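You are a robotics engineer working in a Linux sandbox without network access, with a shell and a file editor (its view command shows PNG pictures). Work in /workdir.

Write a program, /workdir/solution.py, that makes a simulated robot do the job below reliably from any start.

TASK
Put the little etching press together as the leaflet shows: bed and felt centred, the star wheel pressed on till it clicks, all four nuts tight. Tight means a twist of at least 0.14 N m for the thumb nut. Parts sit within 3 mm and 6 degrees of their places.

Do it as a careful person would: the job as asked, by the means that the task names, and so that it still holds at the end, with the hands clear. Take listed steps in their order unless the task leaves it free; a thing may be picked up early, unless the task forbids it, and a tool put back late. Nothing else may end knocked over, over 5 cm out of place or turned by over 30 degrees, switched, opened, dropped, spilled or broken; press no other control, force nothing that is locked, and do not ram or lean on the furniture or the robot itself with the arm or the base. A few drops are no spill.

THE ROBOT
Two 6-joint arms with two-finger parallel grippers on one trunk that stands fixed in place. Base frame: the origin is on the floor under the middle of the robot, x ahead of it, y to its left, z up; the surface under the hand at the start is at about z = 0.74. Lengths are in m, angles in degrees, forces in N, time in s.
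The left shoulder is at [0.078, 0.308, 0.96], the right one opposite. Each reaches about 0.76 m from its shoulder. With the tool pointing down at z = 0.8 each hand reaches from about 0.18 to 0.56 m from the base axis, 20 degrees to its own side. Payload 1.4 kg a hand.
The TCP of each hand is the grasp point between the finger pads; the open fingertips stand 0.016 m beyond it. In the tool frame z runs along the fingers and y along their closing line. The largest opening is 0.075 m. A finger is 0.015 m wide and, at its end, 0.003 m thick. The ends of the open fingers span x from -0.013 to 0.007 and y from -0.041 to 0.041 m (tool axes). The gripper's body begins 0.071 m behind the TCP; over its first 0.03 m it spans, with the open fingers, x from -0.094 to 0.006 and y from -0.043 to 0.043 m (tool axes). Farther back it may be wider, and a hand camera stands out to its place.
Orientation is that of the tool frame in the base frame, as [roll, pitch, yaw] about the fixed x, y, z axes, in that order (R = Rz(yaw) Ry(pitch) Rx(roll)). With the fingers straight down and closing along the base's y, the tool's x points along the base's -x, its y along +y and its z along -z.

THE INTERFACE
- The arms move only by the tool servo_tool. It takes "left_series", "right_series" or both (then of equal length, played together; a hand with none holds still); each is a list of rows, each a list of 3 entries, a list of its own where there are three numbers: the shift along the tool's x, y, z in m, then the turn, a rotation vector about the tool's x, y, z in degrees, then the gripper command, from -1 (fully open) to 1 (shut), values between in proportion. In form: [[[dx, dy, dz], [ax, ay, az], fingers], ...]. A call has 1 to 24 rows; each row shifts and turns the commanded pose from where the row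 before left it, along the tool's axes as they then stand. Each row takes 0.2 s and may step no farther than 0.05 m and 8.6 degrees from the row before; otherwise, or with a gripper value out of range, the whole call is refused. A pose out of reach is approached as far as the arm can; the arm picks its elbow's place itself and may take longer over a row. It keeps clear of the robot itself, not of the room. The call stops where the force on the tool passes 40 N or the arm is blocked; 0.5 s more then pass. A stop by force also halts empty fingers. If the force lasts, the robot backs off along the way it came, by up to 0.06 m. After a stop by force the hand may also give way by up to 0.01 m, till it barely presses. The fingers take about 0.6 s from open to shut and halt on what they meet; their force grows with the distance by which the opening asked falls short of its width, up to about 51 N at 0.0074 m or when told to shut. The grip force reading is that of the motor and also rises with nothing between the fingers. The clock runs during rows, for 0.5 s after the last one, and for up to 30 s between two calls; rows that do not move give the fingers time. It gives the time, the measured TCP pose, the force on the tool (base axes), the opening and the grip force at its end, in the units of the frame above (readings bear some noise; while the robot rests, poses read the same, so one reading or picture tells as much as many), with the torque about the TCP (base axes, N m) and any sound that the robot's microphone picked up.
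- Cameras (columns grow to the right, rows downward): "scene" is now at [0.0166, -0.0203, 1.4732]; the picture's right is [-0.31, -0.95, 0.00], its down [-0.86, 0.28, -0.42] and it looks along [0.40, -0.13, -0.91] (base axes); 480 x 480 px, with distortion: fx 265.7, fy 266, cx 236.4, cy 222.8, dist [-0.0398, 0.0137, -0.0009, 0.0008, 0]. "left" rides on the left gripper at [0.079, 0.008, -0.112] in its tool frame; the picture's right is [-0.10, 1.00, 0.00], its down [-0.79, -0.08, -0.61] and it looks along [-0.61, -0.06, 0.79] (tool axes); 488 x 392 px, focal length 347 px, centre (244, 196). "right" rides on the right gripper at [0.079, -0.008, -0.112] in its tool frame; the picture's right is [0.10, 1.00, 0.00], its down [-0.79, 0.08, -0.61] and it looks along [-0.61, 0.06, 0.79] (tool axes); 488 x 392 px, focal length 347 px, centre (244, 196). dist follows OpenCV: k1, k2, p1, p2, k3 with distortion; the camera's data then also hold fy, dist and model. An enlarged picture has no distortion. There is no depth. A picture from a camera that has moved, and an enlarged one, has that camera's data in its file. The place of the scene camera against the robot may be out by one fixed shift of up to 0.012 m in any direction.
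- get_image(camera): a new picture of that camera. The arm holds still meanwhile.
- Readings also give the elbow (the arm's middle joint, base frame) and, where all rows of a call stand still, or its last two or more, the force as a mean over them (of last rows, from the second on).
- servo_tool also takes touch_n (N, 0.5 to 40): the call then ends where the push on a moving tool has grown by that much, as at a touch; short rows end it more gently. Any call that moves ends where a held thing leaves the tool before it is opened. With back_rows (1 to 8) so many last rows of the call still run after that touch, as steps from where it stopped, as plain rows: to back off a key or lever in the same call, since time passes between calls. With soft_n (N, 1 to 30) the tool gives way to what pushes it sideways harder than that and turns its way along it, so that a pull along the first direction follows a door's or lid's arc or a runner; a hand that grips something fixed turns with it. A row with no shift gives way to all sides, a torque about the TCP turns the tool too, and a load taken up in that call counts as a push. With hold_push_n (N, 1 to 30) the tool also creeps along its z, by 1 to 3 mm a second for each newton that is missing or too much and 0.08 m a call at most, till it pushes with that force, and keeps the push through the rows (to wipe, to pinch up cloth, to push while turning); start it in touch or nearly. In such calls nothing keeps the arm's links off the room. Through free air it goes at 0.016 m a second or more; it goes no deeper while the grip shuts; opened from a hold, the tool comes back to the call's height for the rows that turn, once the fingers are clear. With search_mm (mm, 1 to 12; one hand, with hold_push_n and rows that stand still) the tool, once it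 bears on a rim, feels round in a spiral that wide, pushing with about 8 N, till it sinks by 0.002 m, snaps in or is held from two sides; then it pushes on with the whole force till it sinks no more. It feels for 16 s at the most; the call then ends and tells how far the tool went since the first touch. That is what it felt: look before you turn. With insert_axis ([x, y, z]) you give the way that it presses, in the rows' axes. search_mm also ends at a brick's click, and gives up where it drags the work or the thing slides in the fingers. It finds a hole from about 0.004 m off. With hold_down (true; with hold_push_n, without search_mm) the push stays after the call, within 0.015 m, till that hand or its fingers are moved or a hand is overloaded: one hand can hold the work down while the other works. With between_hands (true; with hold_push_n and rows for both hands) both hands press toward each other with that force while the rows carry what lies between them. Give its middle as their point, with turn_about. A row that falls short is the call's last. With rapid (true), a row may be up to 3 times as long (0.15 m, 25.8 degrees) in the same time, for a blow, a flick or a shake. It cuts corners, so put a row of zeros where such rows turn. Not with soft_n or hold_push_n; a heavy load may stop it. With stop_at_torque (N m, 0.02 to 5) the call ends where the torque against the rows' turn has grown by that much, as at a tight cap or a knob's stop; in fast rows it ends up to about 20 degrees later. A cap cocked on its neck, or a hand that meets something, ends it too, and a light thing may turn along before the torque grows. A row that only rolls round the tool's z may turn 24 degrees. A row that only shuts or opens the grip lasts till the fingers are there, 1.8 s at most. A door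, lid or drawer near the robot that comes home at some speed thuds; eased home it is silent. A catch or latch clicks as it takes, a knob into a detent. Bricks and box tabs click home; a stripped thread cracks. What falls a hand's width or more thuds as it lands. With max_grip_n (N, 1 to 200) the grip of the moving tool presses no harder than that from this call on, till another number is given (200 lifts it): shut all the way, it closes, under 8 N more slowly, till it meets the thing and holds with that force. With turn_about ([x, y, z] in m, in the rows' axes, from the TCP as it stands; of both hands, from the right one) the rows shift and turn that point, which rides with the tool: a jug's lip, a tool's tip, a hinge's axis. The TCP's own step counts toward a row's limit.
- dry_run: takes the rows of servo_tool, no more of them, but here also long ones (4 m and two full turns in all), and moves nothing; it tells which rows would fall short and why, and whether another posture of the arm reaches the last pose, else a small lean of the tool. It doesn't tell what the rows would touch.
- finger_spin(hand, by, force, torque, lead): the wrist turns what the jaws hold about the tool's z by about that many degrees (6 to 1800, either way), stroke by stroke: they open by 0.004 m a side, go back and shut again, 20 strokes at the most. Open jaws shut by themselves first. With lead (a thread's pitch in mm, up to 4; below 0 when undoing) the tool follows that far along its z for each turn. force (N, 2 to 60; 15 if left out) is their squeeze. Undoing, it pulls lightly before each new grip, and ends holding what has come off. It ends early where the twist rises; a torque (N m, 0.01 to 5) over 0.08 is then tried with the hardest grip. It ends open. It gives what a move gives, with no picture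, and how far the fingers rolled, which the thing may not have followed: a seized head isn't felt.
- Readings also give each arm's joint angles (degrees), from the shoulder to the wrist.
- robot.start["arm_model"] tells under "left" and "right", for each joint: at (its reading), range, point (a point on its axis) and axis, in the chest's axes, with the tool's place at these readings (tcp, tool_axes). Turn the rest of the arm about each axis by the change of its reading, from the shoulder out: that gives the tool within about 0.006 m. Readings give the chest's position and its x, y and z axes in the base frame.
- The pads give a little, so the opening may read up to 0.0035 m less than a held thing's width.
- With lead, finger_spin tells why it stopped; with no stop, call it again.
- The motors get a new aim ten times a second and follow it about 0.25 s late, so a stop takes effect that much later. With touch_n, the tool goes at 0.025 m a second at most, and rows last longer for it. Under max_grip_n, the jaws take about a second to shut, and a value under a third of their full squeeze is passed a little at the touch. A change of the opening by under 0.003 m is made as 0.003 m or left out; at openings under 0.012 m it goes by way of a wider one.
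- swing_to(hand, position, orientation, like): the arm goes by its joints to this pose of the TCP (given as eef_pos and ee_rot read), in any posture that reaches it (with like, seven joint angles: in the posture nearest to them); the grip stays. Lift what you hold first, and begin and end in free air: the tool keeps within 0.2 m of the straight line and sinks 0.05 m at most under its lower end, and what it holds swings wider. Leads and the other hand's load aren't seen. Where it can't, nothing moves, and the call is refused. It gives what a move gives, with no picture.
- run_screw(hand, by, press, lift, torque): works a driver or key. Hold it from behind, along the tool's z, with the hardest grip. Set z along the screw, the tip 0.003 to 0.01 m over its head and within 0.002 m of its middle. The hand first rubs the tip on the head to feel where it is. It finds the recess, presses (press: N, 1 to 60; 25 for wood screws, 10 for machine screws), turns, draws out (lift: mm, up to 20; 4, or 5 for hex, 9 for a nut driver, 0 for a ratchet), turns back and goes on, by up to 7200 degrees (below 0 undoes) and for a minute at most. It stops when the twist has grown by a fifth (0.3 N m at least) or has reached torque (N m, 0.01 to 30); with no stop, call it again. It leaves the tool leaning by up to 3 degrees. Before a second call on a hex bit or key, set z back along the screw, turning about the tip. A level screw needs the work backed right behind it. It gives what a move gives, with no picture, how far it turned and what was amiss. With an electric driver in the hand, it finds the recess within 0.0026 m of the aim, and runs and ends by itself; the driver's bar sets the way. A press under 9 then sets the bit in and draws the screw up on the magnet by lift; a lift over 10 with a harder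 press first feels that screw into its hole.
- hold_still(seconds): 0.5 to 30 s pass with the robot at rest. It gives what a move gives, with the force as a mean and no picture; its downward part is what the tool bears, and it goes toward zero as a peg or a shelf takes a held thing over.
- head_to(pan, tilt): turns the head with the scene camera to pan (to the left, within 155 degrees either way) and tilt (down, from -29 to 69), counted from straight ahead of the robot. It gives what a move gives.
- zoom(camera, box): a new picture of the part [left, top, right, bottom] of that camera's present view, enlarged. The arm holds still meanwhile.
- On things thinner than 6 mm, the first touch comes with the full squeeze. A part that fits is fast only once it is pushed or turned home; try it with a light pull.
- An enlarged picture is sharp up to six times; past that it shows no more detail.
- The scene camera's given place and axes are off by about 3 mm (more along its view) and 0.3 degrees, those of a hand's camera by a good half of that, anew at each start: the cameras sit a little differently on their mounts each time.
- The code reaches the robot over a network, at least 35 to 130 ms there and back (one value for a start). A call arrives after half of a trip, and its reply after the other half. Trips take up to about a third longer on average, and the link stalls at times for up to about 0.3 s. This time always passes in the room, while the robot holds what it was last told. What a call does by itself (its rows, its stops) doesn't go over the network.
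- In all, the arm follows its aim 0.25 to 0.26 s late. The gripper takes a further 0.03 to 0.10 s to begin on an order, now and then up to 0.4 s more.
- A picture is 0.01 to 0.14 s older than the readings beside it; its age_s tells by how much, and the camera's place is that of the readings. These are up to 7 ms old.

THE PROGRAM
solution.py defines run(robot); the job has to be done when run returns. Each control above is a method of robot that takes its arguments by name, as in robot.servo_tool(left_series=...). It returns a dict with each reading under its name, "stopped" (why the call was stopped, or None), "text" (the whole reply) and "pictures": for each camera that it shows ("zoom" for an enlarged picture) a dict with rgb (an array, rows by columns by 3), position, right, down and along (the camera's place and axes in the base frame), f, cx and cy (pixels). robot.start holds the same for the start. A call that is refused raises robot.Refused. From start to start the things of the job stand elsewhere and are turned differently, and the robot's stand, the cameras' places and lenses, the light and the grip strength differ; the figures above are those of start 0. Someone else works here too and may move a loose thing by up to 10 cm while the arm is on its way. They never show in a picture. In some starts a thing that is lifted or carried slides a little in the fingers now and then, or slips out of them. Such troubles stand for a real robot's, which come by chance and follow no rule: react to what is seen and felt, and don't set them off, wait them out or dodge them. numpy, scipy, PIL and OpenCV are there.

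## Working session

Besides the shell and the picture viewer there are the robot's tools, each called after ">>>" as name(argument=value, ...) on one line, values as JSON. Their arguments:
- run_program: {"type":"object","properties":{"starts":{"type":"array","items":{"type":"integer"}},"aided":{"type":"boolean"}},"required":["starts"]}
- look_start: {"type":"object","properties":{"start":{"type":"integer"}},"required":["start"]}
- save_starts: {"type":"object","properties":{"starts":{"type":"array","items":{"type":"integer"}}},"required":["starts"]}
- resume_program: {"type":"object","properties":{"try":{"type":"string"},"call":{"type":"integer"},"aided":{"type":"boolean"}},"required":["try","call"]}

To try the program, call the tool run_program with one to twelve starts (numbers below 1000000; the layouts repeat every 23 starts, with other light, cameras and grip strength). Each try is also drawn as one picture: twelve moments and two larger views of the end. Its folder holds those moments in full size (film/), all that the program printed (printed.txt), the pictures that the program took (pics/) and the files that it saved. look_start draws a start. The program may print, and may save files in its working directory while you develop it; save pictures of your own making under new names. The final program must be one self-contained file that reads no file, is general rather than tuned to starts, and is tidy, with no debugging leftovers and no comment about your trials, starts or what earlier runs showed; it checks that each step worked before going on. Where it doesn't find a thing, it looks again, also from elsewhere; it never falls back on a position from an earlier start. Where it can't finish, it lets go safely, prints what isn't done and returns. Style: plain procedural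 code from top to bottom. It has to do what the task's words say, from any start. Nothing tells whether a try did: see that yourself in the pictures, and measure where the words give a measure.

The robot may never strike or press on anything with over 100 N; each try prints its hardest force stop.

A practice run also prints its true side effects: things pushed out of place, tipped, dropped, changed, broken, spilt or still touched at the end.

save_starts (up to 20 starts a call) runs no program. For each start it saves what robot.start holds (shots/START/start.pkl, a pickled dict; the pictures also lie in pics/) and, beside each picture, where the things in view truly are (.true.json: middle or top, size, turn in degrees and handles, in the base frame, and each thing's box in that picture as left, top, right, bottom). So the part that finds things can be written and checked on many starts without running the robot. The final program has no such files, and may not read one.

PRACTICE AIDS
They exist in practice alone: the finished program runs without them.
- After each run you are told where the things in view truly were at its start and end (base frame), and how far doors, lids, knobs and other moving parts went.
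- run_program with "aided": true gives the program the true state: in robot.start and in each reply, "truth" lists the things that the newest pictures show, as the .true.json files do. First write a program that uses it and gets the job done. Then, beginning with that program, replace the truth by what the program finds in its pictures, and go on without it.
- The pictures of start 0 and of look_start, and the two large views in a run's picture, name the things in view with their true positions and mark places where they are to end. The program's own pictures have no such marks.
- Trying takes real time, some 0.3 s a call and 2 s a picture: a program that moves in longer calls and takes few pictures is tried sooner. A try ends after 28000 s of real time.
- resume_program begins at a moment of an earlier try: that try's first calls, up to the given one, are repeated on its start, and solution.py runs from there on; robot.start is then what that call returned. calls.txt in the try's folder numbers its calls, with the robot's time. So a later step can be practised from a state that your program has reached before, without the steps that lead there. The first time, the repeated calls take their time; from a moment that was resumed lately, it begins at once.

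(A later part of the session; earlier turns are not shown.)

```bash
cd /workdir; cat src/55*.py
```

```text
# ---------------------------------------------------------------- finding things

# Colours as the logarithms of red over green and of blue over green, with the table's colour as the anchor.
TINTS = dict(green=[(-0.14, -0.14), (-0.14, -0.25)], wood=[(0.15, -0.25), (0.22, -0.33)],
             blue=[(-0.25, 0.3), (-0.15, 0.2)], red=[(1.1, -0.15), (0.85, -0.1)], brown=[(0.47, -0.22)],
             brass=[(0.26, -0.62), (0.4, -0.9), (0.05, -0.55)], grey=[(0, 0.03), (0.03, -0.04)])
TINT_NAMES = list(TINTS) + ['white', 'black']
LOOKS = dict(base='blue', cheek='blue brass', bed='brown', bridge='red', felt='white', guide='white grey',
             drive='grey white', top='black grey', wheel='black grey white red', block='brass', nut='brass')

# The ways that a part may lie: a turn about x, then about y.
RESTS = dict(base=[(0, 0)], cheek=[(0, 0), (90, 0), (0, 90), (180, 0)], bed=[(0, 0), (90, 0)], felt=[(0, 0)],
             wheel=[(0, 0)], drive=[(0, 0)], top=[(0, 0), (90, 0)], guide=[(0, 0)], bridge=[(0, 0), (90, 0)],
             block=[(0, 0), (180, 0), (90, 0), (0, 90)], nut=[(0, 0), (180, 0), (90, 15)])

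# Parts that are laid out on sleepers, and all those that leave sleepers or chocks behind.
RAISED = ('bed', 'felt', 'bridge')
RACKED = RAISED + ('drive', 'top')


def rests(kind):
    return [turn(X, a) @ turn(Y, b) for a, b in RESTS[kind]]


def tints(view):
    """The name (as an index) of each pixel's colour."""
    light = np.log(view.smooth + 4)
    colour = np.stack([light[..., 0] - light[..., 1], light[..., 2] - light[..., 1], light.mean(2)], -1)
    greenish = (colour[..., 0] < -0.07) & (colour[..., 1] < -0.04)
    if greenish.mean() > 0.03:
        colour -= np.median(colour[greenish], axis=0) - [-0.14, -0.14, 0]
    else:
        colour[..., 2] -= np.median(colour[..., 2])
    index = np.argmin([np.min([(colour[..., 0] - a) ** 2 + (colour[..., 1] - b) ** 2 for a, b in samples], axis=0)
                       for samples in TINTS.values()], axis=0)
    name = TINT_NAMES.index
    index[(index == name('grey')) & (colour[..., 2] > 0.2)] = name('white')
    index[(index == name('grey')) & (colour[..., 2] < -0.5)] = name('black')
    index[(index == name('wood')) & (view.smooth[..., 1] > 228)] = name('brass')
    return index


def tinted(view, names):
    if not hasattr(view, 'tints'):
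        view.tints = tints(view)
    return np.isin(view.tints, [TINT_NAMES.index(name) for name in names.split()]).astype(np.uint8)


def on_plane(view, uv, height):
    """The points at a height that pixels show."""
    C = where(view.camera)
    rays = np.c_[(np.atleast_2d(uv) - view.centre) / view.f, np.ones(len(np.atleast_2d(uv)))] @ C[:3, :3].T
    return spot(C) + rays * (height - C[2, 3]) / np.minimum(rays[:, 2:], -0.05)


def floors():
    """The level tops that things may lie on, the lowest first: half their sizes, their poses and their heights."""
    tops = [(board.shape.high[:2], where(board), TABLE + BOARD) for board in world.boards]
    if world.base.found:
        tops.append((np.array([104.5, 50.2]), where(world.base), TABLE + FEET + 12))
    return tops + [(part.shape.high[:2], where(part), spot(where(part))[2] + part.shape.high[2])
                   for part in world.parts if part.seated and part.kind in ('bed', 'felt')]


def ground(points):
    """The height of the table, board or press under each point."""
    heights = np.full(points.shape[:-1], TABLE)
    for half, T, height in floors():
        heights[(np.abs(apply(inverse(T), points)[..., :2]) < half).all(-1)] = height
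    return heights


def floor_seen(view, uv):
    """The height of the floor that something small at a pixel lies on."""
    return max([TABLE] + [height for _, _, height in floors() if ground(on_plane(view, uv, height + 7))[0] >= height])


def inside_table(points):
    """How far points are inside the table's rim."""
    return -(points[..., :2] @ world.table[:, :2].T + world.table[:, 2]).max(-1)


def grounded(shape, T):
    """The pose T let down (or lifted) until the shape touches the table or a board."""
    points = apply(T, shape.probes)
    return shift(-(points[..., 2] - ground(points)).min(-1)[..., None] * Z) @ T


def silhouette(solids, T, view, low=(0, 0), size=None, scale=1.0):
    """The mask of convex solids at T in a view, or in a scaled cut of it."""
    mask = np.zeros((view.size if size is None else size)[::-1], np.uint8)
    M = inverse(where(view.camera)) @ T
    for corners in solids:
        uv = ((pixels(view, apply(M, corners)) - low) * scale - 0.5).clip(-4000, 8000)
        cv2.fillConvexPoly(mask, cv2.convexHull((uv * 8).astype(np.int32)), 1, shift=3)
    return mask


def blobs(mask, least):
    """The boxes (corner, size) and areas of the mask's patches of at least so many pixels."""
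    count, labels, stats, _ = cv2.connectedComponentsWithStats(mask)
    return [(stats[i, :2], stats[i, 2:4], labels == i) for i in range(1, count) if stats[i, 4] >= least]


def guesses(kind, view, mask, corner, size):
    """Ratings and poses in which a part's outline matches the mask within a box: a few for each way to lie."""
    shape = SHAPES[kind]
    middle = (shape.low + shape.high) / 2
    ways = rests(kind) + [turn(X, a) for a in (25, 50) if kind == 'nut']
    yaws = turn(Z, np.arange(0, 360, 10))
    poses = np.concatenate([yaws @ way for way in ways]) @ shift(-middle)
    floor = floor_seen(view, corner + size / 2)
    for _ in range(2):
        centres = spot(poses, middle)
        places = on_plane(view, np.tile(corner + size / 2, (len(poses), 1)), np.maximum(centres[:, 2:], floor + 2))
        poses = grounded(shape, shift(places - centres) @ poses)
    uv = pixels(view, apply(inverse(where(view.camera)) @ poses, shape.corners))
    half = np.abs(uv - corner - size / 2).max() + 6
    scale = min(1.0, 36 / half)
    low, span = corner + size / 2 - half, np.full(2, int(2 * half * scale))
    pad = np.ceil(np.maximum(size - 0.7 * np.ptp(uv, axis=1).min(0), 12) * scale / 2).astype(int)
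    cut = cv2.warpAffine(cv2.blur(mask.astype(np.float32), (int(1 / scale) | 1,) * 2),
                         np.c_[np.eye(2) * scale, pad - (low - 0.5) * scale - 0.5], tuple((span + 2 * pad).tolist()))
    chosen = []
    for group in poses.reshape(len(ways), -1, 4, 4):
        rated = []
        for T in group:
            inside = silhouette(shape.solids, T, view, low, span, scale).astype(np.float32)
            band = cv2.dilate(inside, np.ones((5, 5))) - inside
            match = cv2.matchTemplate(cut, inside / (inside.sum() + 1) - 0.8 * band / (band.sum() + 1), cv2.TM_CCORR)
            _, rating, _, at = cv2.minMaxLoc(match)
            there = on_plane(view, corner + size / 2 + (at - pad) / scale, spot(T, middle)[2])[0]
            rated.append((rating, shift(there - spot(T, middle)) @ T))
        kept = []
        for rating, T in sorted(rated, key=lambda pair: -pair[0])[:16]:
            if len(kept) < 3 and not any(alike(kind, T, B, 6, 14) for _, B in kept):
                kept.append((rating, grounded(shape, T)))
        chosen += kept
    chosen.sort(key=lambda pair: -pair[0])
    return [pair for pair in chosen if pair[0] > max(0.3, chosen[0][0] - 0.2)]


def twins(kind, A, B):
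    """The poses that look the same as A; round parts are spun to come as near as they can to B."""
    if kind in ('guide', 'top', 'drive', 'nut'):
        flips = np.array([A] if kind in ('drive', 'nut') else [A, A @ turn(Z, 180)])
        spins = flips[:, None] @ (turn(Z, np.arange(0, 360, 30)) if kind == 'nut' else turn(Y, np.arange(0, 360, 2)))
        fits = (spins[..., :3, :3] * B[:3, :3]).sum((-1, -2))
        return spins[np.arange(len(flips)), fits.argmax(1)]
    turns = turn(Z, [0, 90, 180, 270] if kind == 'wheel' else [0, 180])
    if kind in ('bed', 'felt', 'bridge'):
        turns = np.concatenate([turns, turns @ turn(X, 180)])
    return A @ turns


def nearest_twin(kind, A, B):
    options = twins(kind, A, B)
    return options[(options[:, :3, :3] * B[:3, :3]).sum((1, 2)).argmax()]


def alike(kind, A, B, mm, degrees):
    miss = between(nearest_twin(kind, A, B), B)
    return norm(miss[:3]) < mm and norm(miss[3:]) < degrees


def colour_share(part, T, view):
    """How much of the visible outline of a part at T has the part's colours."""
    uv = pixels(view, apply(inverse(where(view.camera)) @ T, part.shape.corners))
    low, high = uv.min(0).clip(0, view.size - 1).astype(int), uv.max(0).clip(1, view.size).astype(int)
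    size = np.maximum(high - low, 1)
    inside = silhouette(part.shape.solids, T, view, low, size)
    for shape, B, _ in screens(part, view)[len(world.boards):]:
        if not in_sight(apply(T, part.shape.probes), spot(where(view.camera)), [(shape, B, 1.0)]).all():
            inside &= 1 - silhouette(shape.solids, B, view, low, size)
    mask = tinted(view, LOOKS[part.kind])[low[1]:low[1] + size[1], low[0]:low[0] + size[0]]
    return (mask & inside).sum() / (inside.sum() + 1)


def lying(kind, T):
    """The nearest pose in which a part lies flat, and how many degrees that is away."""
    if kind in ('guide', 'top', 'drive') and abs(T[2, 1]) < 0.7:
        ups = [T[:3, :3].T @ unit(Z - T[:3, 1] * T[2, 1])]
    else:
        ups = [A[:3, :3].T @ Z for rest in rests(kind) for A in twins(kind, rest, T)]
    tilt = min((swing(T[:3, :3] @ up, Z) for up in ups), key=norm)
    return grounded(SHAPES[kind], nudge(T, np.r_[0, 0, 0, tilt])), norm(tilt)


def identify(part, view, poses):
    """The best fit of a part from these poses; it lies flat unless a tilt fits clearly better."""
    best = Record(quality=0.0)
    things = screens(part, view)
    raised_by = SLEEPER / 2 * (part.kind in RAISED)
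    for flat in (True, False):
        for T in [T for T in poses if not flat or lying(part.kind, T)[1] < 1][:8 if part.shape.radius < 45 else 3]:
            depth = np.r_[unit(spot(T) - spot(where(view.camera))), 0, 0, 0]
            H = depth @ sway(view.camera, spot(T))
            sigmas = six((2, 1 + raised_by), (0.5, 5)) if flat else six((2, 3), (12, 6))
            cov = np.outer(depth, depth) * (H @ world.cov @ H) + np.diag(sigmas ** 2)
            found = fit(part.shape, shift(raised_by * Z) @ T, cov, view, things, 2)
            if found.score and found.score > best.quality:
                share = min(1, colour_share(part, found.T, view) / 0.8)
                found.quality, found.flat = (found.score - 0.04 * (not flat)) * np.sqrt(share), flat
                best = max(best, found, key=lambda f: f.quality)
        if best.quality > 0.76:
            break
    return best


def register(part, view, found):
    """Take a part to lie where it was found."""
    eye, T = spot(where(view.camera)), found.T
    raised_by = SLEEPER / 2 * (part.kind in RAISED)
    for _ in range(2):
        resting = lying(part.kind, T)[0] if found.flat else grounded(part.shape, T)
        way = spot(T) - eye
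        T = shift(way * (resting[2, 3] + raised_by - T[2, 3]) / way[2]) @ T
    restart(part, T, six(2, 1.5))
    part.found, part.sought = True, False
    again = try_fit(part, view)
    restart(part, T, six((30, 0.3 + raised_by if found.flat else 3), 10))
    if again.score:
        learn(part, view, again)
    if found.flat:
        assume(part, lying(part.kind, part.T)[0], six(1e3, (0.05 if part is world.base else 0.3, 1e3)))


def unexplained(view, names, in_front=False):
    """The pixels of these colours that no known thing accounts for; with in_front, parts of other colours do not."""
    mask = tinted(view, names)
    known = [(part.shape.solids, where(part)) for part in world.parts
             if part.found and not (in_front and set(names.split()).isdisjoint(LOOKS[part.kind].split()))]
    for solids, T in known + [([thing.footprint], np.eye(4)) for thing in world.fixtures]:
        if (apply(inverse(where(view.camera)) @ T, np.concatenate(solids))[:, 2] > 10).all():
            mask &= 1 - cv2.dilate(silhouette(solids, T, view), np.ones((3, 3), np.uint8))
    return mask


def leads(view, kinds, in_front):
    """For each patch of the colours of these kinds and each kind, the guesses; the most promising come first."""
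    mask = unexplained(view, LOOKS[kinds[0]], in_front)
    result = []
    for corner, size, patch in blobs(opened(cv2.morphologyEx(mask, cv2.MORPH_CLOSE, np.ones((3, 3))), 3), 60):
        place = on_plane(view, corner + size / 2, TABLE + 10)[0]
        per_mm = view.f / norm(place - spot(where(view.camera)))
        for kind in kinds:
            extent = np.sort(SHAPES[kind].high - SHAPES[kind].low) * per_mm
            big_enough = patch.sum() > (0.08 if kind == 'wheel' else 0.2) * extent[1:].prod()
            if big_enough and size.max() < extent[2] * 3 + 60 * per_mm and inside_table(place) > -12:
                result.append((kind, guesses(kind, view, mask, corner, size)))
    return sorted((lead for lead in result if lead[1]), key=lambda lead: -lead[1][0][0])


def search(view, parts, least=0.58, in_front=False):
    """Find as many as possible of these parts in a view."""
    for colours in dict.fromkeys(LOOKS.values()):
        wanted = [part for part in parts if not part.found and LOOKS[part.kind] == colours]
        while wanted:
            examples, finds = {part.kind: part for part in wanted}, []
            for kind, rated in leads(view, list(examples), in_front):
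                if len(examples) > 1 or sum(found.quality > 0.7 for _, found in finds) < len(wanted):
                    finds.append((kind, identify(examples[kind], view, [T for _, T in rated])))
            for kind, found in sorted(finds, key=lambda pair: -pair[1].quality):
                free = [part for part in wanted if part.kind == kind and not part.found]
                if free and found.quality > least and not any(
                        part.found and norm(spot(where(part)) - spot(found.T)) < 14 for part in wanted):
                    register(free[0], view, found)
            wanted = [part for part in wanted if not part.found] if any(part.found for part in wanted) else []


def mosaic(tiles, f=1200):
    """One view made of enlarged views from the same place, matched in brightness."""
    spans = np.array([[-tile.centre * f / tile.f, (tile.size - tile.centre) * f / tile.f] for tile in tiles])
    low = np.floor(spans[:, 0].min(0))
    rgb = np.zeros((*np.ceil(spans[:, 1].max(0) - low).astype(int)[::-1], 3), np.uint8)
    for tile, (a, b) in zip(tiles, spans - low):
        i, j = np.ceil(a + 2).astype(int), np.floor(b - 2).astype(int)
        M = np.c_[np.eye(2) * f / tile.f, a - i + 0.5 * f / tile.f - 0.5]
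        new = cv2.warpAffine(tile.rgb, M, tuple((j - i).tolist()), flags=cv2.INTER_CUBIC).astype(np.float32)
        old = rgb[i[1]:j[1], i[0]:j[0]]
        shared = (old.min(2) > 20) & (old.max(2) < 240) & (new.max(2) < 240)
        gain = np.median(old[shared] / np.maximum(new[shared], 1)) if shared.sum() > 200 else 1
        old[:] = (new * gain).clip(0, 255)
    return make_view(tiles[0].camera, rgb, f, -low)


def panorama(points):
    """A sharp view from the head of all the area that the points span."""
    camera = world.scene
    uv = plain_pixels(camera, points).clip(0, camera.size - 1)
    cells = np.unique(((uv - uv.min(0)) // 88).astype(int), axis=0) * 88 + uv.min(0)
    cells = cells[np.argsort(norm(cells + 44 - uv.mean(0)))]
    return mosaic([zoom(camera, corner - 4, corner + 92) for corner in cells])


def hull_on_plane(view, patch, height):
    contours = cv2.findContours(patch.astype(np.uint8), cv2.RETR_EXTERNAL, cv2.CHAIN_APPROX_SIMPLE)[0]
    corners = cv2.approxPolyDP(cv2.convexHull(np.concatenate(contours)), 1.5, True)[:, 0] + 0.5
    return on_plane(view, corners, height)


def opened(mask, size):
    return cv2.morphologyEx(mask, cv2.MORPH_OPEN, np.ones((size, size), np.uint8))


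def map_table(view):
    """Find the table's rim and the boards on it."""
    top = sum(patch for _, _, patch in blobs(opened(tinted(view, 'green'), 7), 30000))
    world.rim = hull_on_plane(view, top, TABLE)
    world.table = ConvexHull(world.rim[:, :2]).equations
    world.boards = []
    for _, _, patch in blobs(opened(tinted(view, 'wood'), 7), 20000):
        centre, sides, yaw = cv2.minAreaRect(hull_on_plane(view, patch, TABLE + BOARD)[:, :2].astype(np.float32))
        if inside_table(np.array(centre)) > min(sides) / 2 > 40:
            T, tries = shift([*centre, TABLE]) @ turn(Z, yaw), []
            for a, b in np.round(np.array(sides) / 10) * 5 + list(itertools.product((0, -5, 5), repeat=2)):
                shape = make_shape([box(-a, a, -b, b, 0, BOARD)], 4)
                found = fit(shape, T, np.diag(six((4, 1), (0.05, 1)) ** 2), view, screens(None, view))
                tries.append((found.score, Record(shape=shape, T=found.T if found.score > 0.35 else T, on=None)))
            board = max(tries, key=lambda pair: pair[0])[1]
            board.T = shift([*spot(board.T)[:2], TABLE]) @ turn(Z, np.arctan2(board.T[1, 0], board.T[0, 0]) / RAD)
            world.boards.append(board)


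def map_clutter(view, names, least):
    """Take all large things of these colours that stand on the table, and are no parts, as obstacles."""
    mask = unexplained(view, names) & cv2.erode(silhouette([world.rim], np.eye(4), view), np.ones((21, 21)))
    for shape, T, _ in screens(None, view)[-8:]:
        mask &= 1 - cv2.dilate(silhouette(shape.solids, T, view), np.ones((41, 41)))
    for board in world.boards:
        mask &= 1 - silhouette(board.shape.solids, where(board), view)
    for _, _, patch in blobs(opened(cv2.morphologyEx(mask, cv2.MORPH_CLOSE, np.ones((5, 5))), 11), 4000):
        rim = hull_on_plane(view, patch, TABLE)
        area = cv2.contourArea(rim[:, :2].astype(np.float32))
        if area > least and inside_table(rim).max() > 80:
            shape = make_shape([prism(rim[:, :2], TABLE, TABLE + min(0.004 * area, 280))], 50)
            world.fixtures.append(Record(shape=shape, T=np.eye(4), on=None, found=True, footprint=rim))
```

```bash
cd /workdir; cat src/60*.py src/65*.py
```

```text
# ---------------------------------------------------------------- room to move

TRUNK = make_shape([box(-80, 110, -560, 560, 700, 900), box(0, 145, -170, 170, 700, 920), rod(900 * Z, 1500 * Z, 55)]
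                   + [rod([60, 300 * s, low], [60, 300 * s, high], radius)
                      for s in SIGNS for low, high, radius in ((760, 880, 102), (880, 1010, 72))], 50)


def other(arm):
    return world.arms[arm is world.arms[0]]


def carried(arm):
    """The part in a hand, with all that is mounted on it."""
    return [part for part in world.parts if arm.load and arm.load in (part, part.on)]


def shapes_of(arm):
    return [(gripper_shape(round(arm.opening)), arm.tool)] + limbs(arm, true_joints(arm))


def obstacles(arm, without=()):
    """The shapes and poses of all that an arm has to plan around, but for the table; an empty hand can make way."""
    bodies = [part for part in world.parts if part.found and part not in carried(arm)] + world.boards + world.fixtures
    things = [(body.shape, where(body)) for body in bodies if body not in without] + [(TRUNK, np.eye(4))]
    return things + (shapes_of(other(arm)) if other(arm).load else [])


def apart(shape, poses, second, T, most):
    """How far a shape at each of the poses is from a second shape at T, up to most."""
    result = np.full(len(poses), float(most))
    M = inverse(T) @ poses
    centres = spot(M, (shape.low + shape.high) / 2)
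    outside = np.maximum(second.low - centres, centres - second.high).clip(0)
    near = np.flatnonzero(norm(outside) < norm(shape.high - shape.low) / 2 + most)
    for batch in np.array_split(near, len(near) // 200 + 1) if len(near) else ():
        result[batch] = np.minimum(gap(second, apply(M[batch], shape.corners), most).min(1),
                                   gap(shape, apply(inverse(M[batch]), second.probes), most).min(1))
    return result


def clearance(shape, poses, things, most=15):
    """How far a shape at each of the poses is from the table and from the things, up to most."""
    result = np.minimum(apply(poses, shape.corners)[..., 2].min(1) - TABLE, most)
    for second, T in things:
        alive = np.flatnonzero(result > -3)
        result[alive] = np.minimum(result[alive], apart(shape, poses[alive], second, T, most))
    return result


def leeway(arm, tools):
    """How many degrees the joints keep from their ends at these poses of the tool."""
    u = solve(arm, tools)
    read = u - arm.error[0]
    bend = np.minimum(u, read)[..., 2] - STRAIGHT
    return np.minimum(np.minimum(read - LOWEST, HIGHEST - read).min(-1), (bend - 10) / 2)


def room_along(arm, joints, most=25, with_load=True):
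    """The clearance of the gripper, of what it holds and of the wrist at each of the joint angles."""
    tools, second = forward(arm, joints), shapes_of(other(arm))
    things = obstacles(arm) + ([] if other(arm).load else second)
    room = clearance(gripper_shape(round(max(arm.opening, opening_of(arm.fingers)))), tools, things, most)
    if arm.load and with_load:
        room = np.minimum(room, clearance(arm.load.shape, tools @ arm.load.T, things, most))
    for shape, poses in limbs(arm, joints)[1:]:
        room = np.minimum(room, clearance(shape, poses, second, most))
    return room


def joint_line(arm, a, b):
    """Joint angles from a to b in steps that each fit a row."""
    travel = norm(np.diff(spot(forward(arm, np.linspace(a, b, 7))), axis=0)).max() * 6
    count = int(max(travel / 22, np.abs(b - a)[[0, 4, 5]].sum() / 7.5, np.abs(b - a).max() / 7.5)) + 1
    return np.linspace(a, b, count + 1)[1:]


def raised(arm, tool, height, inward=0.0):
    """Joint angles for about this pose but higher up and drawn in, leaning outward as far as that needs."""
    out = unit((spot(tool) - SHOULDER * [1, arm.side, 1]) * [1, 1, 0])
    options = np.array([nudge(tool, np.r_[height * Z - (inward + back) * out, np.cross(out, Z) * lean])
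                        for back, lean in sorted(itertools.product((0, 15, 30, 60, 90), (0, 6, 12, 20, 30)), key=sum)])
    good = np.flatnonzero(leeway(arm, options) > 3)
    return solve(arm, options[good[0]]) if len(good) else None


def route(arm, goal):
    """Joint angles along a free way from where the arm is to a pose of the tool."""
    start, end = true_joints(arm), solve(arm, goal)
    wanted = min(22.0, max(6.0, 0.4 * norm(spot(goal) - spot(arm.tool))))
    at_ends = room_along(arm, np.array([start, end])) - 0.5

    def shortfall(vias):
        stops = [start] + [via for via in vias if via is not None] + [end]
        joints = np.concatenate([joint_line(arm, a, b) for a, b in zip(stops, stops[1:])])
        tips = spot(forward(arm, joints))
        needed = np.minimum(wanted, np.minimum(at_ends[0] + 0.3 * norm(tips - spot(arm.tool)),
                                               at_ends[1] + 0.3 * norm(tips - spot(goal))))
        room = room_along(arm, joints)
        return (needed - room).max() + 100 * (room.min() < min(1, at_ends.min())), joints

    top = max(spot(arm.tool)[2], spot(goal)[2])
    plans = [[]] + [[raised(arm, T, up + level * (top - spot(T)[2])) for T in (arm.tool, goal)]
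                    for up, level in ((30, 0), (30, 1), (70, 1), (120, 1), (170, 1))]
    plans += [[raised(arm, arm.tool, up, inward), raised(arm, arm.tool, 120, inward), raised(arm, goal, 70)]
              for inward in (40, 90) for up in (15, 50)]
    dice = np.random.default_rng(0)
    for _ in range(30):
        ups = [raised(arm, T, dice.uniform(20, 170)) for T in (arm.tool, goal)]
        middle = (start + end) / 2 + dice.normal(size=6) * [12, 12, 12, 12, 12, 20] - [0, 20, 0, 0, 0, 0]
        plans.append([ups[0], middle.clip(LOWEST + 8, HIGHEST - 8), ups[1]])
    best = (np.inf, None)
    for vias in plans:
        best = min(best, shortfall(vias), key=lambda tried: tried[0])
        if best[0] <= 0:
            break
    if best[0] > 17:
        raise Trouble(f'no free way for the {arm.name} arm')
    return best[1]


# ---------------------------------------------------------------- moving

STICTION = np.array([0.17, 0.3, 0.25, 0.5, 0.5, 0.3])


def opening_of(fingers):
    return (1 - fingers) / 2 * WIDEST


def fingers_for(opening):
    return float(np.clip(1 - 2 * opening / WIDEST, -1, 1))


def note_reply(reply):
    for arm in world.arms:
        note_joints(arm, solve(arm, tool_reading(reply, arm)))
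        arm.opening = reply[arm.name + '_opening'] * 1000
        arm.force = np.array(reply.get(arm.name + '_mean force', reply[arm.name + '_force']))
        arm.torque = np.array(reply[arm.name + '_torque'])
    world.clicked |= any('heard' in line and ('snap' in line or 'click' in line) for line in reply['text'].splitlines())
    return reply


def row_between(A, B, fingers):
    step = between(np.eye(4), inverse(A) @ B)
    return [(step[:3] / 1000).tolist(), step[3:].tolist(), float(fingers)]


def nearest_on(path, T):
    """The pose along a path that is nearest to T."""
    shares = np.linspace(0, 1, 21)[:, None]
    poses = np.concatenate([nudge(A, between(A, B) * shares) for A, B in zip(path, path[1:])])
    return poses[norm(between(poses, T)).argmin()]


def servo(aims, **options):
    """Send arms (aims holds pairs of an arm and poses, as the robot reads them) on; say if they were stopped."""
    for first in range(0, len(aims[0][1]), 24):
        paths = [(arm, [arm.aim] + list(poses[first:first + 24])) for arm, poses in aims]
        series = {arm.name + '_series': [row_between(A, B, arm.fingers) for A, B in zip(path, path[1:])]
                  for arm, path in paths}
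        reply = world.robot.servo_tool(**series, **options)
        stopped = reply['stopped'] or ('fell short' if 'short' in reply['text'] else None)
        for arm, path in paths:
            if not stopped and len(path) > 5:
                for u in solve(arm, np.array(path[1:-3])) + arm.read - solve(arm, arm.aim):
                    note_joints(arm, u)
            if stopped and "row's line" in stopped:
                arm.aim = nearest_on(path, tool_reading(reply, arm))
            else:
                arm.aim = tool_reading(reply, arm) if stopped or 'hold_push_n' in options else path[-1]
        note_reply(reply)
        for arm, _ in paths:
            if arm.load and arm.load is not world.base and arm.opening < arm.gripped - 6:
                lose_load(arm)
        if stopped:
            return stopped
    return None


def lose_load(arm):
    """Note that the part has slipped out of the fingers."""
    part, arm.load = arm.load, None
    restart(part, where(part), six(30, 30))
    part.found = False
    raise Trouble(f'the {part.kind} slipped out of the {arm.name} hand')


def aims_for(arm, joints):
    """The poses to send so that the joints truly come to these angles."""
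    play = np.clip(arm.play + (joints[-1] - joints[max(0, len(joints) - 4)]) / PLAY, -1, 1) if len(joints) > 1 else \
        np.clip(arm.play + (joints[-1] - true_joints(arm)) / PLAY, -1, 1)
    return forward(arm, joints - joint_error(arm, joints, play))


def in_rows(arm, poses):
    """The poses with as many in between as the size of a row calls for."""
    result = [arm.aim]
    for T in poses:
        A, step = result[-1], between(result[-1], T)
        count = int(max(norm(step[:3]) / 45, norm(step[3:]) / 8.4)) + 1
        result += list(nudge(A, step * np.arange(1, count + 1)[:, None] / count))
    return result[1:]


def travel(arm, goal):
    """Bring the tool to a pose by a free way."""
    for _ in range(3):
        if norm(between(forward(arm, arm.read), arm.aim)[:3]) > 15:
            arm.aim = forward(arm, arm.read)
        poses = in_rows(arm, aims_for(arm, route(arm, goal)))
        stopped = servo([(arm, poses + poses[-1:])])
        if not stopped:
            arm.aim = nudge(arm.aim, 0.3 * between(arm.aim, forward(arm, arm.read)))
            return
    raise Trouble(f'the {arm.name} arm was held up: {stopped}')


def line_of(arm, goal, step):
    """The poses to send for a straight move to goal; they keep the present lead of the aim over the arm."""
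    way = between(arm.tool, goal)
    count = int(max(norm(way[:3]) / step, norm(way[3:]) / min(step, 6))) + 1
    joints = solve(arm, nudge(arm.tool, way * np.arange(1, count + 1)[:, None] / count))
    return in_rows(arm, nudge(aims_for(arm, joints), between(forward(arm, arm.read), arm.aim)))


def slide(arm, goal, step=10.0, **options):
    """Move the tool straight to a pose, by so many mm a row; say if it was stopped."""
    poses = line_of(arm, goal, step)
    return servo([(arm, poses + poses[-1:])], **options)


def feel_toward(arm, goal, step, push=11):
    """Move the tool straight toward a pose until it bears on something; say whether it does."""
    way = unit(spot(goal) - spot(arm.tool))
    stopped = slide(arm, goal, step, touch_n=push)
    lag = (spot(goal) - spot(arm.tool)) @ way
    if lag > 5 and not stopped:
        servo([(arm, in_rows(arm, [shift((2 - lag) * way) @ arm.aim]))])
    return lag > (3 if stopped else 5)


def follow(arm, tools, lead=None, **options):
    """Let the fingers obey, then take the tool through poses, with the present or a given lead of the aim."""
    lead = between(forward(arm, arm.read), arm.aim) if lead is None else lead
    poses = in_rows(arm, nudge(aims_for(arm, solve(arm, tools)), lead))
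    return servo([(arm, [arm.aim] + poses + poses[-1:])], **options)


def steer(arm, goal, within=0.8, tries=2):
    """Make small moves until the tool is at a pose, as far as the joint readings can tell."""
    for _ in range(tries):
        miss = between(arm.tool, goal)
        if norm(miss[:3]) < within and norm(miss[3:]) < 2 * within:
            break
        slide(arm, goal)


def plan_run_up(arm, goal, out):
    """How to come to a pose from a direction so that each joint takes up its friction and play the same way each time."""
    back = solve(arm, shift(10 * out) @ goal) - solve(arm, goal)
    sides = np.where(back < 0, -1, 1)
    return Record(back=sides * np.maximum(np.abs(back), 3 * STICTION + 2 * PLAY), lead=-sides * STICTION, count=0)


def arrive(arm, goal, run_up):
    """Back off and come to a pose, learning how far the joints trail their aims; return by how many mm it is missed."""
    joints = solve(arm, goal) + run_up.back * np.array([1, 1, 0.7, 0.45, 0.25, 0.1, 0, 0])[:, None]
    readings = joints - joint_error(arm, joints, -np.sign(run_up.back))
    servo([(arm, in_rows(arm, forward(arm, readings + run_up.lead)))])
    run_up.count += 1
    aimed = solve(arm, arm.aim)
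    arm.aim = forward(arm, aimed - (aimed - arm.read - run_up.lead) / min(run_up.count, 2))
    return norm(between(arm.tool, goal)[:2])


def set_fingers(arm, opening, **options):
    arm.fingers = fingers_for(opening)
    return servo([(arm, [arm.aim])], **options)


def pointing(heading, pitch=0.0):
    """The tool pointing down with its camera behind it, then leaning ahead by pitch and turned to a heading."""
    return turn(Z, heading) @ turn(Y, 180 - np.asarray(pitch))


def park(arm):
    """Take an arm out of the way, to its own side."""
    goal = shift([200, 500 * arm.side, 1010]) @ pointing(40 * arm.side, 10)
    if norm(spot(arm.tool) - spot(goal)) > 30:
        travel(arm, goal)


# ---------------------------------------------------------------- getting to know the place

# A hand's camera sees best this far above its axis, clear of the fingers.
ABOVE_FINGERS = 13


def parts_of(kind):
    return [part for part in world.parts if part.kind == kind]


def list_parts():
    for kind in LOOKS:
        for _ in SEATS.get(kind, [None]):
            world.parts.append(add_body(np.eye(4), six(1, 1), kind=kind, shape=SHAPES[kind], found=False,
                                        sought=False, seated=False, number=None, snug=False, tight=False))
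    world.base = world.parts[0]


def overview():
    """A sharp view from the head of all that the arms can reach."""
    return panorama(np.array(list(itertools.product(range(230, 811, 29), range(-640, 621, 30), (740, 860))), float))


def survey():
    """Find the table, the parts and whatever else stands about."""
    world.fixtures, world.red = [], np.zeros((2, 2))
    for part in world.parts:
        part.found = False
    for arm in world.arms:
        park(arm)
    view = world.overview = overview()
    map_table(view)
    search(view, world.parts[:3])
    if not world.base.found:
        raise Trouble('the base is not to be found')
    map_clutter(view, 'white grey black', 25000)
    search(view, world.parts)
    map_clutter(view, 'blue red brown brass grey white black', 5000)
    note_red_mark(view)
    world.racks = [(part.shape, where(part)) for part in world.parts if part.found and part.kind in RACKED]


def note_red_mark(view):
    """Count the red and all visible pixels at the two places where the base's mark may be."""
    T, C = where(world.base), where(view.camera)
    for count, side in zip(world.red, (-1, 1)):
        points = apply(T, np.array([[x, side * 51, z] for x in range(-24, 25, 3) for z in (5, 6.5, 8)]))
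        facing = side * T[:3, 1] @ unit(spot(C) - points[0])
        uv = pixels(view, apply(inverse(C), points)).astype(int)
        seen = in_sight(points, spot(C), screens(world.base, view)) & ((uv >= 0) & (uv < view.size)).all(1)
        count += max(facing - 0.1, 0) * np.array([tinted(view, 'red brown')[uv[seen, 1], uv[seen, 0]].sum(), seen.sum()])


def settle_red_side():
    """Turn the base's frame so that its red mark is on the side of -y; say whether that is certain."""
    votes = 3 * world.red[:, 0] - world.red[:, 1]
    if votes[1] > votes[0]:
        world.base.T, world.red = world.base.T @ turn(Z, 180), world.red[::-1].copy()
    return abs(votes[0] - votes[1]) > 8


def heading_to(arm, point):
    way = point - SHOULDER * [1, arm.side, 1]
    return np.arctan2(way[..., 1], way[..., 0]) / RAD


def vantage(arm, point, distance, aside=0.0, pitch=0.0, room=25):
    """A free pose of the tool whose camera looks at a point, as near as can be to the distance and turn asked."""
    changes = np.array(list(itertools.product((0, 30, 60, 100, 150), range(-60, 61, 15), range(-50, 51, 10))), float)
    changes = changes[np.argsort(norm(changes * [0.4, 0.6, 1]))]
    tools = pointing(heading_to(arm, point) + aside + changes[:, 1], pitch + changes[:, 2])
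    cameras = tools @ arm.camera.T @ turn(X, ABOVE_FINGERS)
    tools = shift(point - (distance + changes[:, :1]) * cameras[:, :3, 2] - spot(cameras)) @ tools
    tools = tools[leeway(arm, tools) > 6][:150]
    free = np.flatnonzero(room_along(arm, solve(arm, tools), room + 1) > room) if len(tools) else []
    if not len(free):
        raise Trouble(f'no place for the {arm.name} hand to look from')
    return tools[free[0]]


def calibrate(arm):
    """Learn an arm's errors by looking at the base and at the parts around it from several sides."""
    good = 0
    for distance, aside, pitch in ((330, 0, 0), (260, 45, 15), (260, -45, -10), (300, 20, 25), (300, -20, 10)):
        travel(arm, vantage(arm, spot(where(world.base), 60 * Z), distance, aside, pitch, 30 if good else 60))
        view = world.view = zoom(arm.camera, np.zeros(2), arm.camera.size)
        if sight(world.base, view):
            good += 1
            note_red_mark(view)
            for part in world.parts[1:]:
                if part.found and try_fit(part, view).amount > 60:
                    sight(part, view, 0.62)
        if good == 3:
            return
    raise Trouble(f'the {arm.name} hand does not see the base')


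def missing():
    return [part for part in world.parts if not part.found]


def review(view):
    """Check that the loose parts in a view are where they are thought to be, and search it for the lost ones."""
    for part in world.parts:
        if part.found and part.on is None:
            whole = edge_samples(part.shape, where(part), view, where(view.camera), []).weights.sum()
            if whole > 30 and not sight(part, view) and part.last.amount > 0.6 * whole and in_view(part, view):
                part.found = False
    search_seats(view)
    search(view, world.parts)
    search(view, world.parts, 0.64, True)


def search_seats(view):
    """Look whether a lost part that is due next has fallen onto its place on the press, or part of the way there."""
    due = [kind for kind in SEATS if open_seats(kind)][:1]
    for part in [part for part in missing() if part.kind in due and world.base.found]:
        spins = turn(Z, np.arange(0, 90, 15) if part.kind == 'wheel' else [0])
        heights = shift(np.arange(0, ENTRY[part.kind] + 3, 6)[:, None] * way_out(part.kind))
        poses = np.concatenate([where(world.base) @ heights @ SEATS[part.kind][number] @ spin
                                for number in open_seats(part.kind) for spin in spins])
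        things, best = screens(part, view), (0.6, None)
        for T in poses:
            taken = any(twin.found and alike(part.kind, where(twin), T, 9, 180) for twin in parts_of(part.kind))
            found = NOTHING if taken else fit(part.shape, T, np.diag(six(2, 3) ** 2), view, things, 1)
            if found.amount > 25 and found.score > best[0]:
                best = max(best, (found.score * np.sqrt(min(1, colour_share(part, found.T, view) / 0.7)), found.T),
                           key=lambda pair: pair[0])
        if best[1] is not None:
            restart(part, best[1], six(2, 3))
            part.found, part.sought = sight(part, view), False


def in_view(part, view):
    uv = pixels(view, apply(inverse(where(view.camera)) @ where(part), part.shape.corners))
    return ((uv > 0) & (uv < view.size)).all() and view.rgb[uv[:, 1].astype(int), uv[:, 0].astype(int)].max(1).all()


def find_missing():
    """Look for newly lost parts: from the head where they last were, then everywhere, then with the hands."""
    def lost():
        return [part for part in missing() if not part.sought]

    if not lost():
        return
    for arm in world.arms:
        park(arm)
    places = [spot(where(part)) for part in lost() if where(part)[2, 3] > 0]
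    if places:
        around = np.array(list(itertools.product(range(-130, 131, 26), range(-130, 131, 26), (TABLE, TABLE + 100))), float)
        review(panorama(np.concatenate([around + place * [1, 1, 0] for place in places])))
    if lost():
        review(overview())
    places += [spot(where(thing)) for thing in [world.base] + world.boards]
    for place, aside in itertools.product(places, (30, -30)):
        for arm in sorted(world.arms, key=lambda arm: -arm.side * place[1]):
            if lost() and not arm.load:
                try:
                    travel(arm, vantage(arm, np.r_[place[:2], TABLE], 300, aside, -10, 40))
                except Trouble:
                    continue
                review(zoom(arm.camera, np.zeros(2), arm.camera.size))
                park(arm)
    for part in missing():
        part.sought = True


def get_ready():
    """Find everything, and learn the errors of both arms."""
    survey()
    for arm in world.arms:
        use(arm)
        calibrate(arm)
    settle_red_side()
    map_table(world.overview)
```

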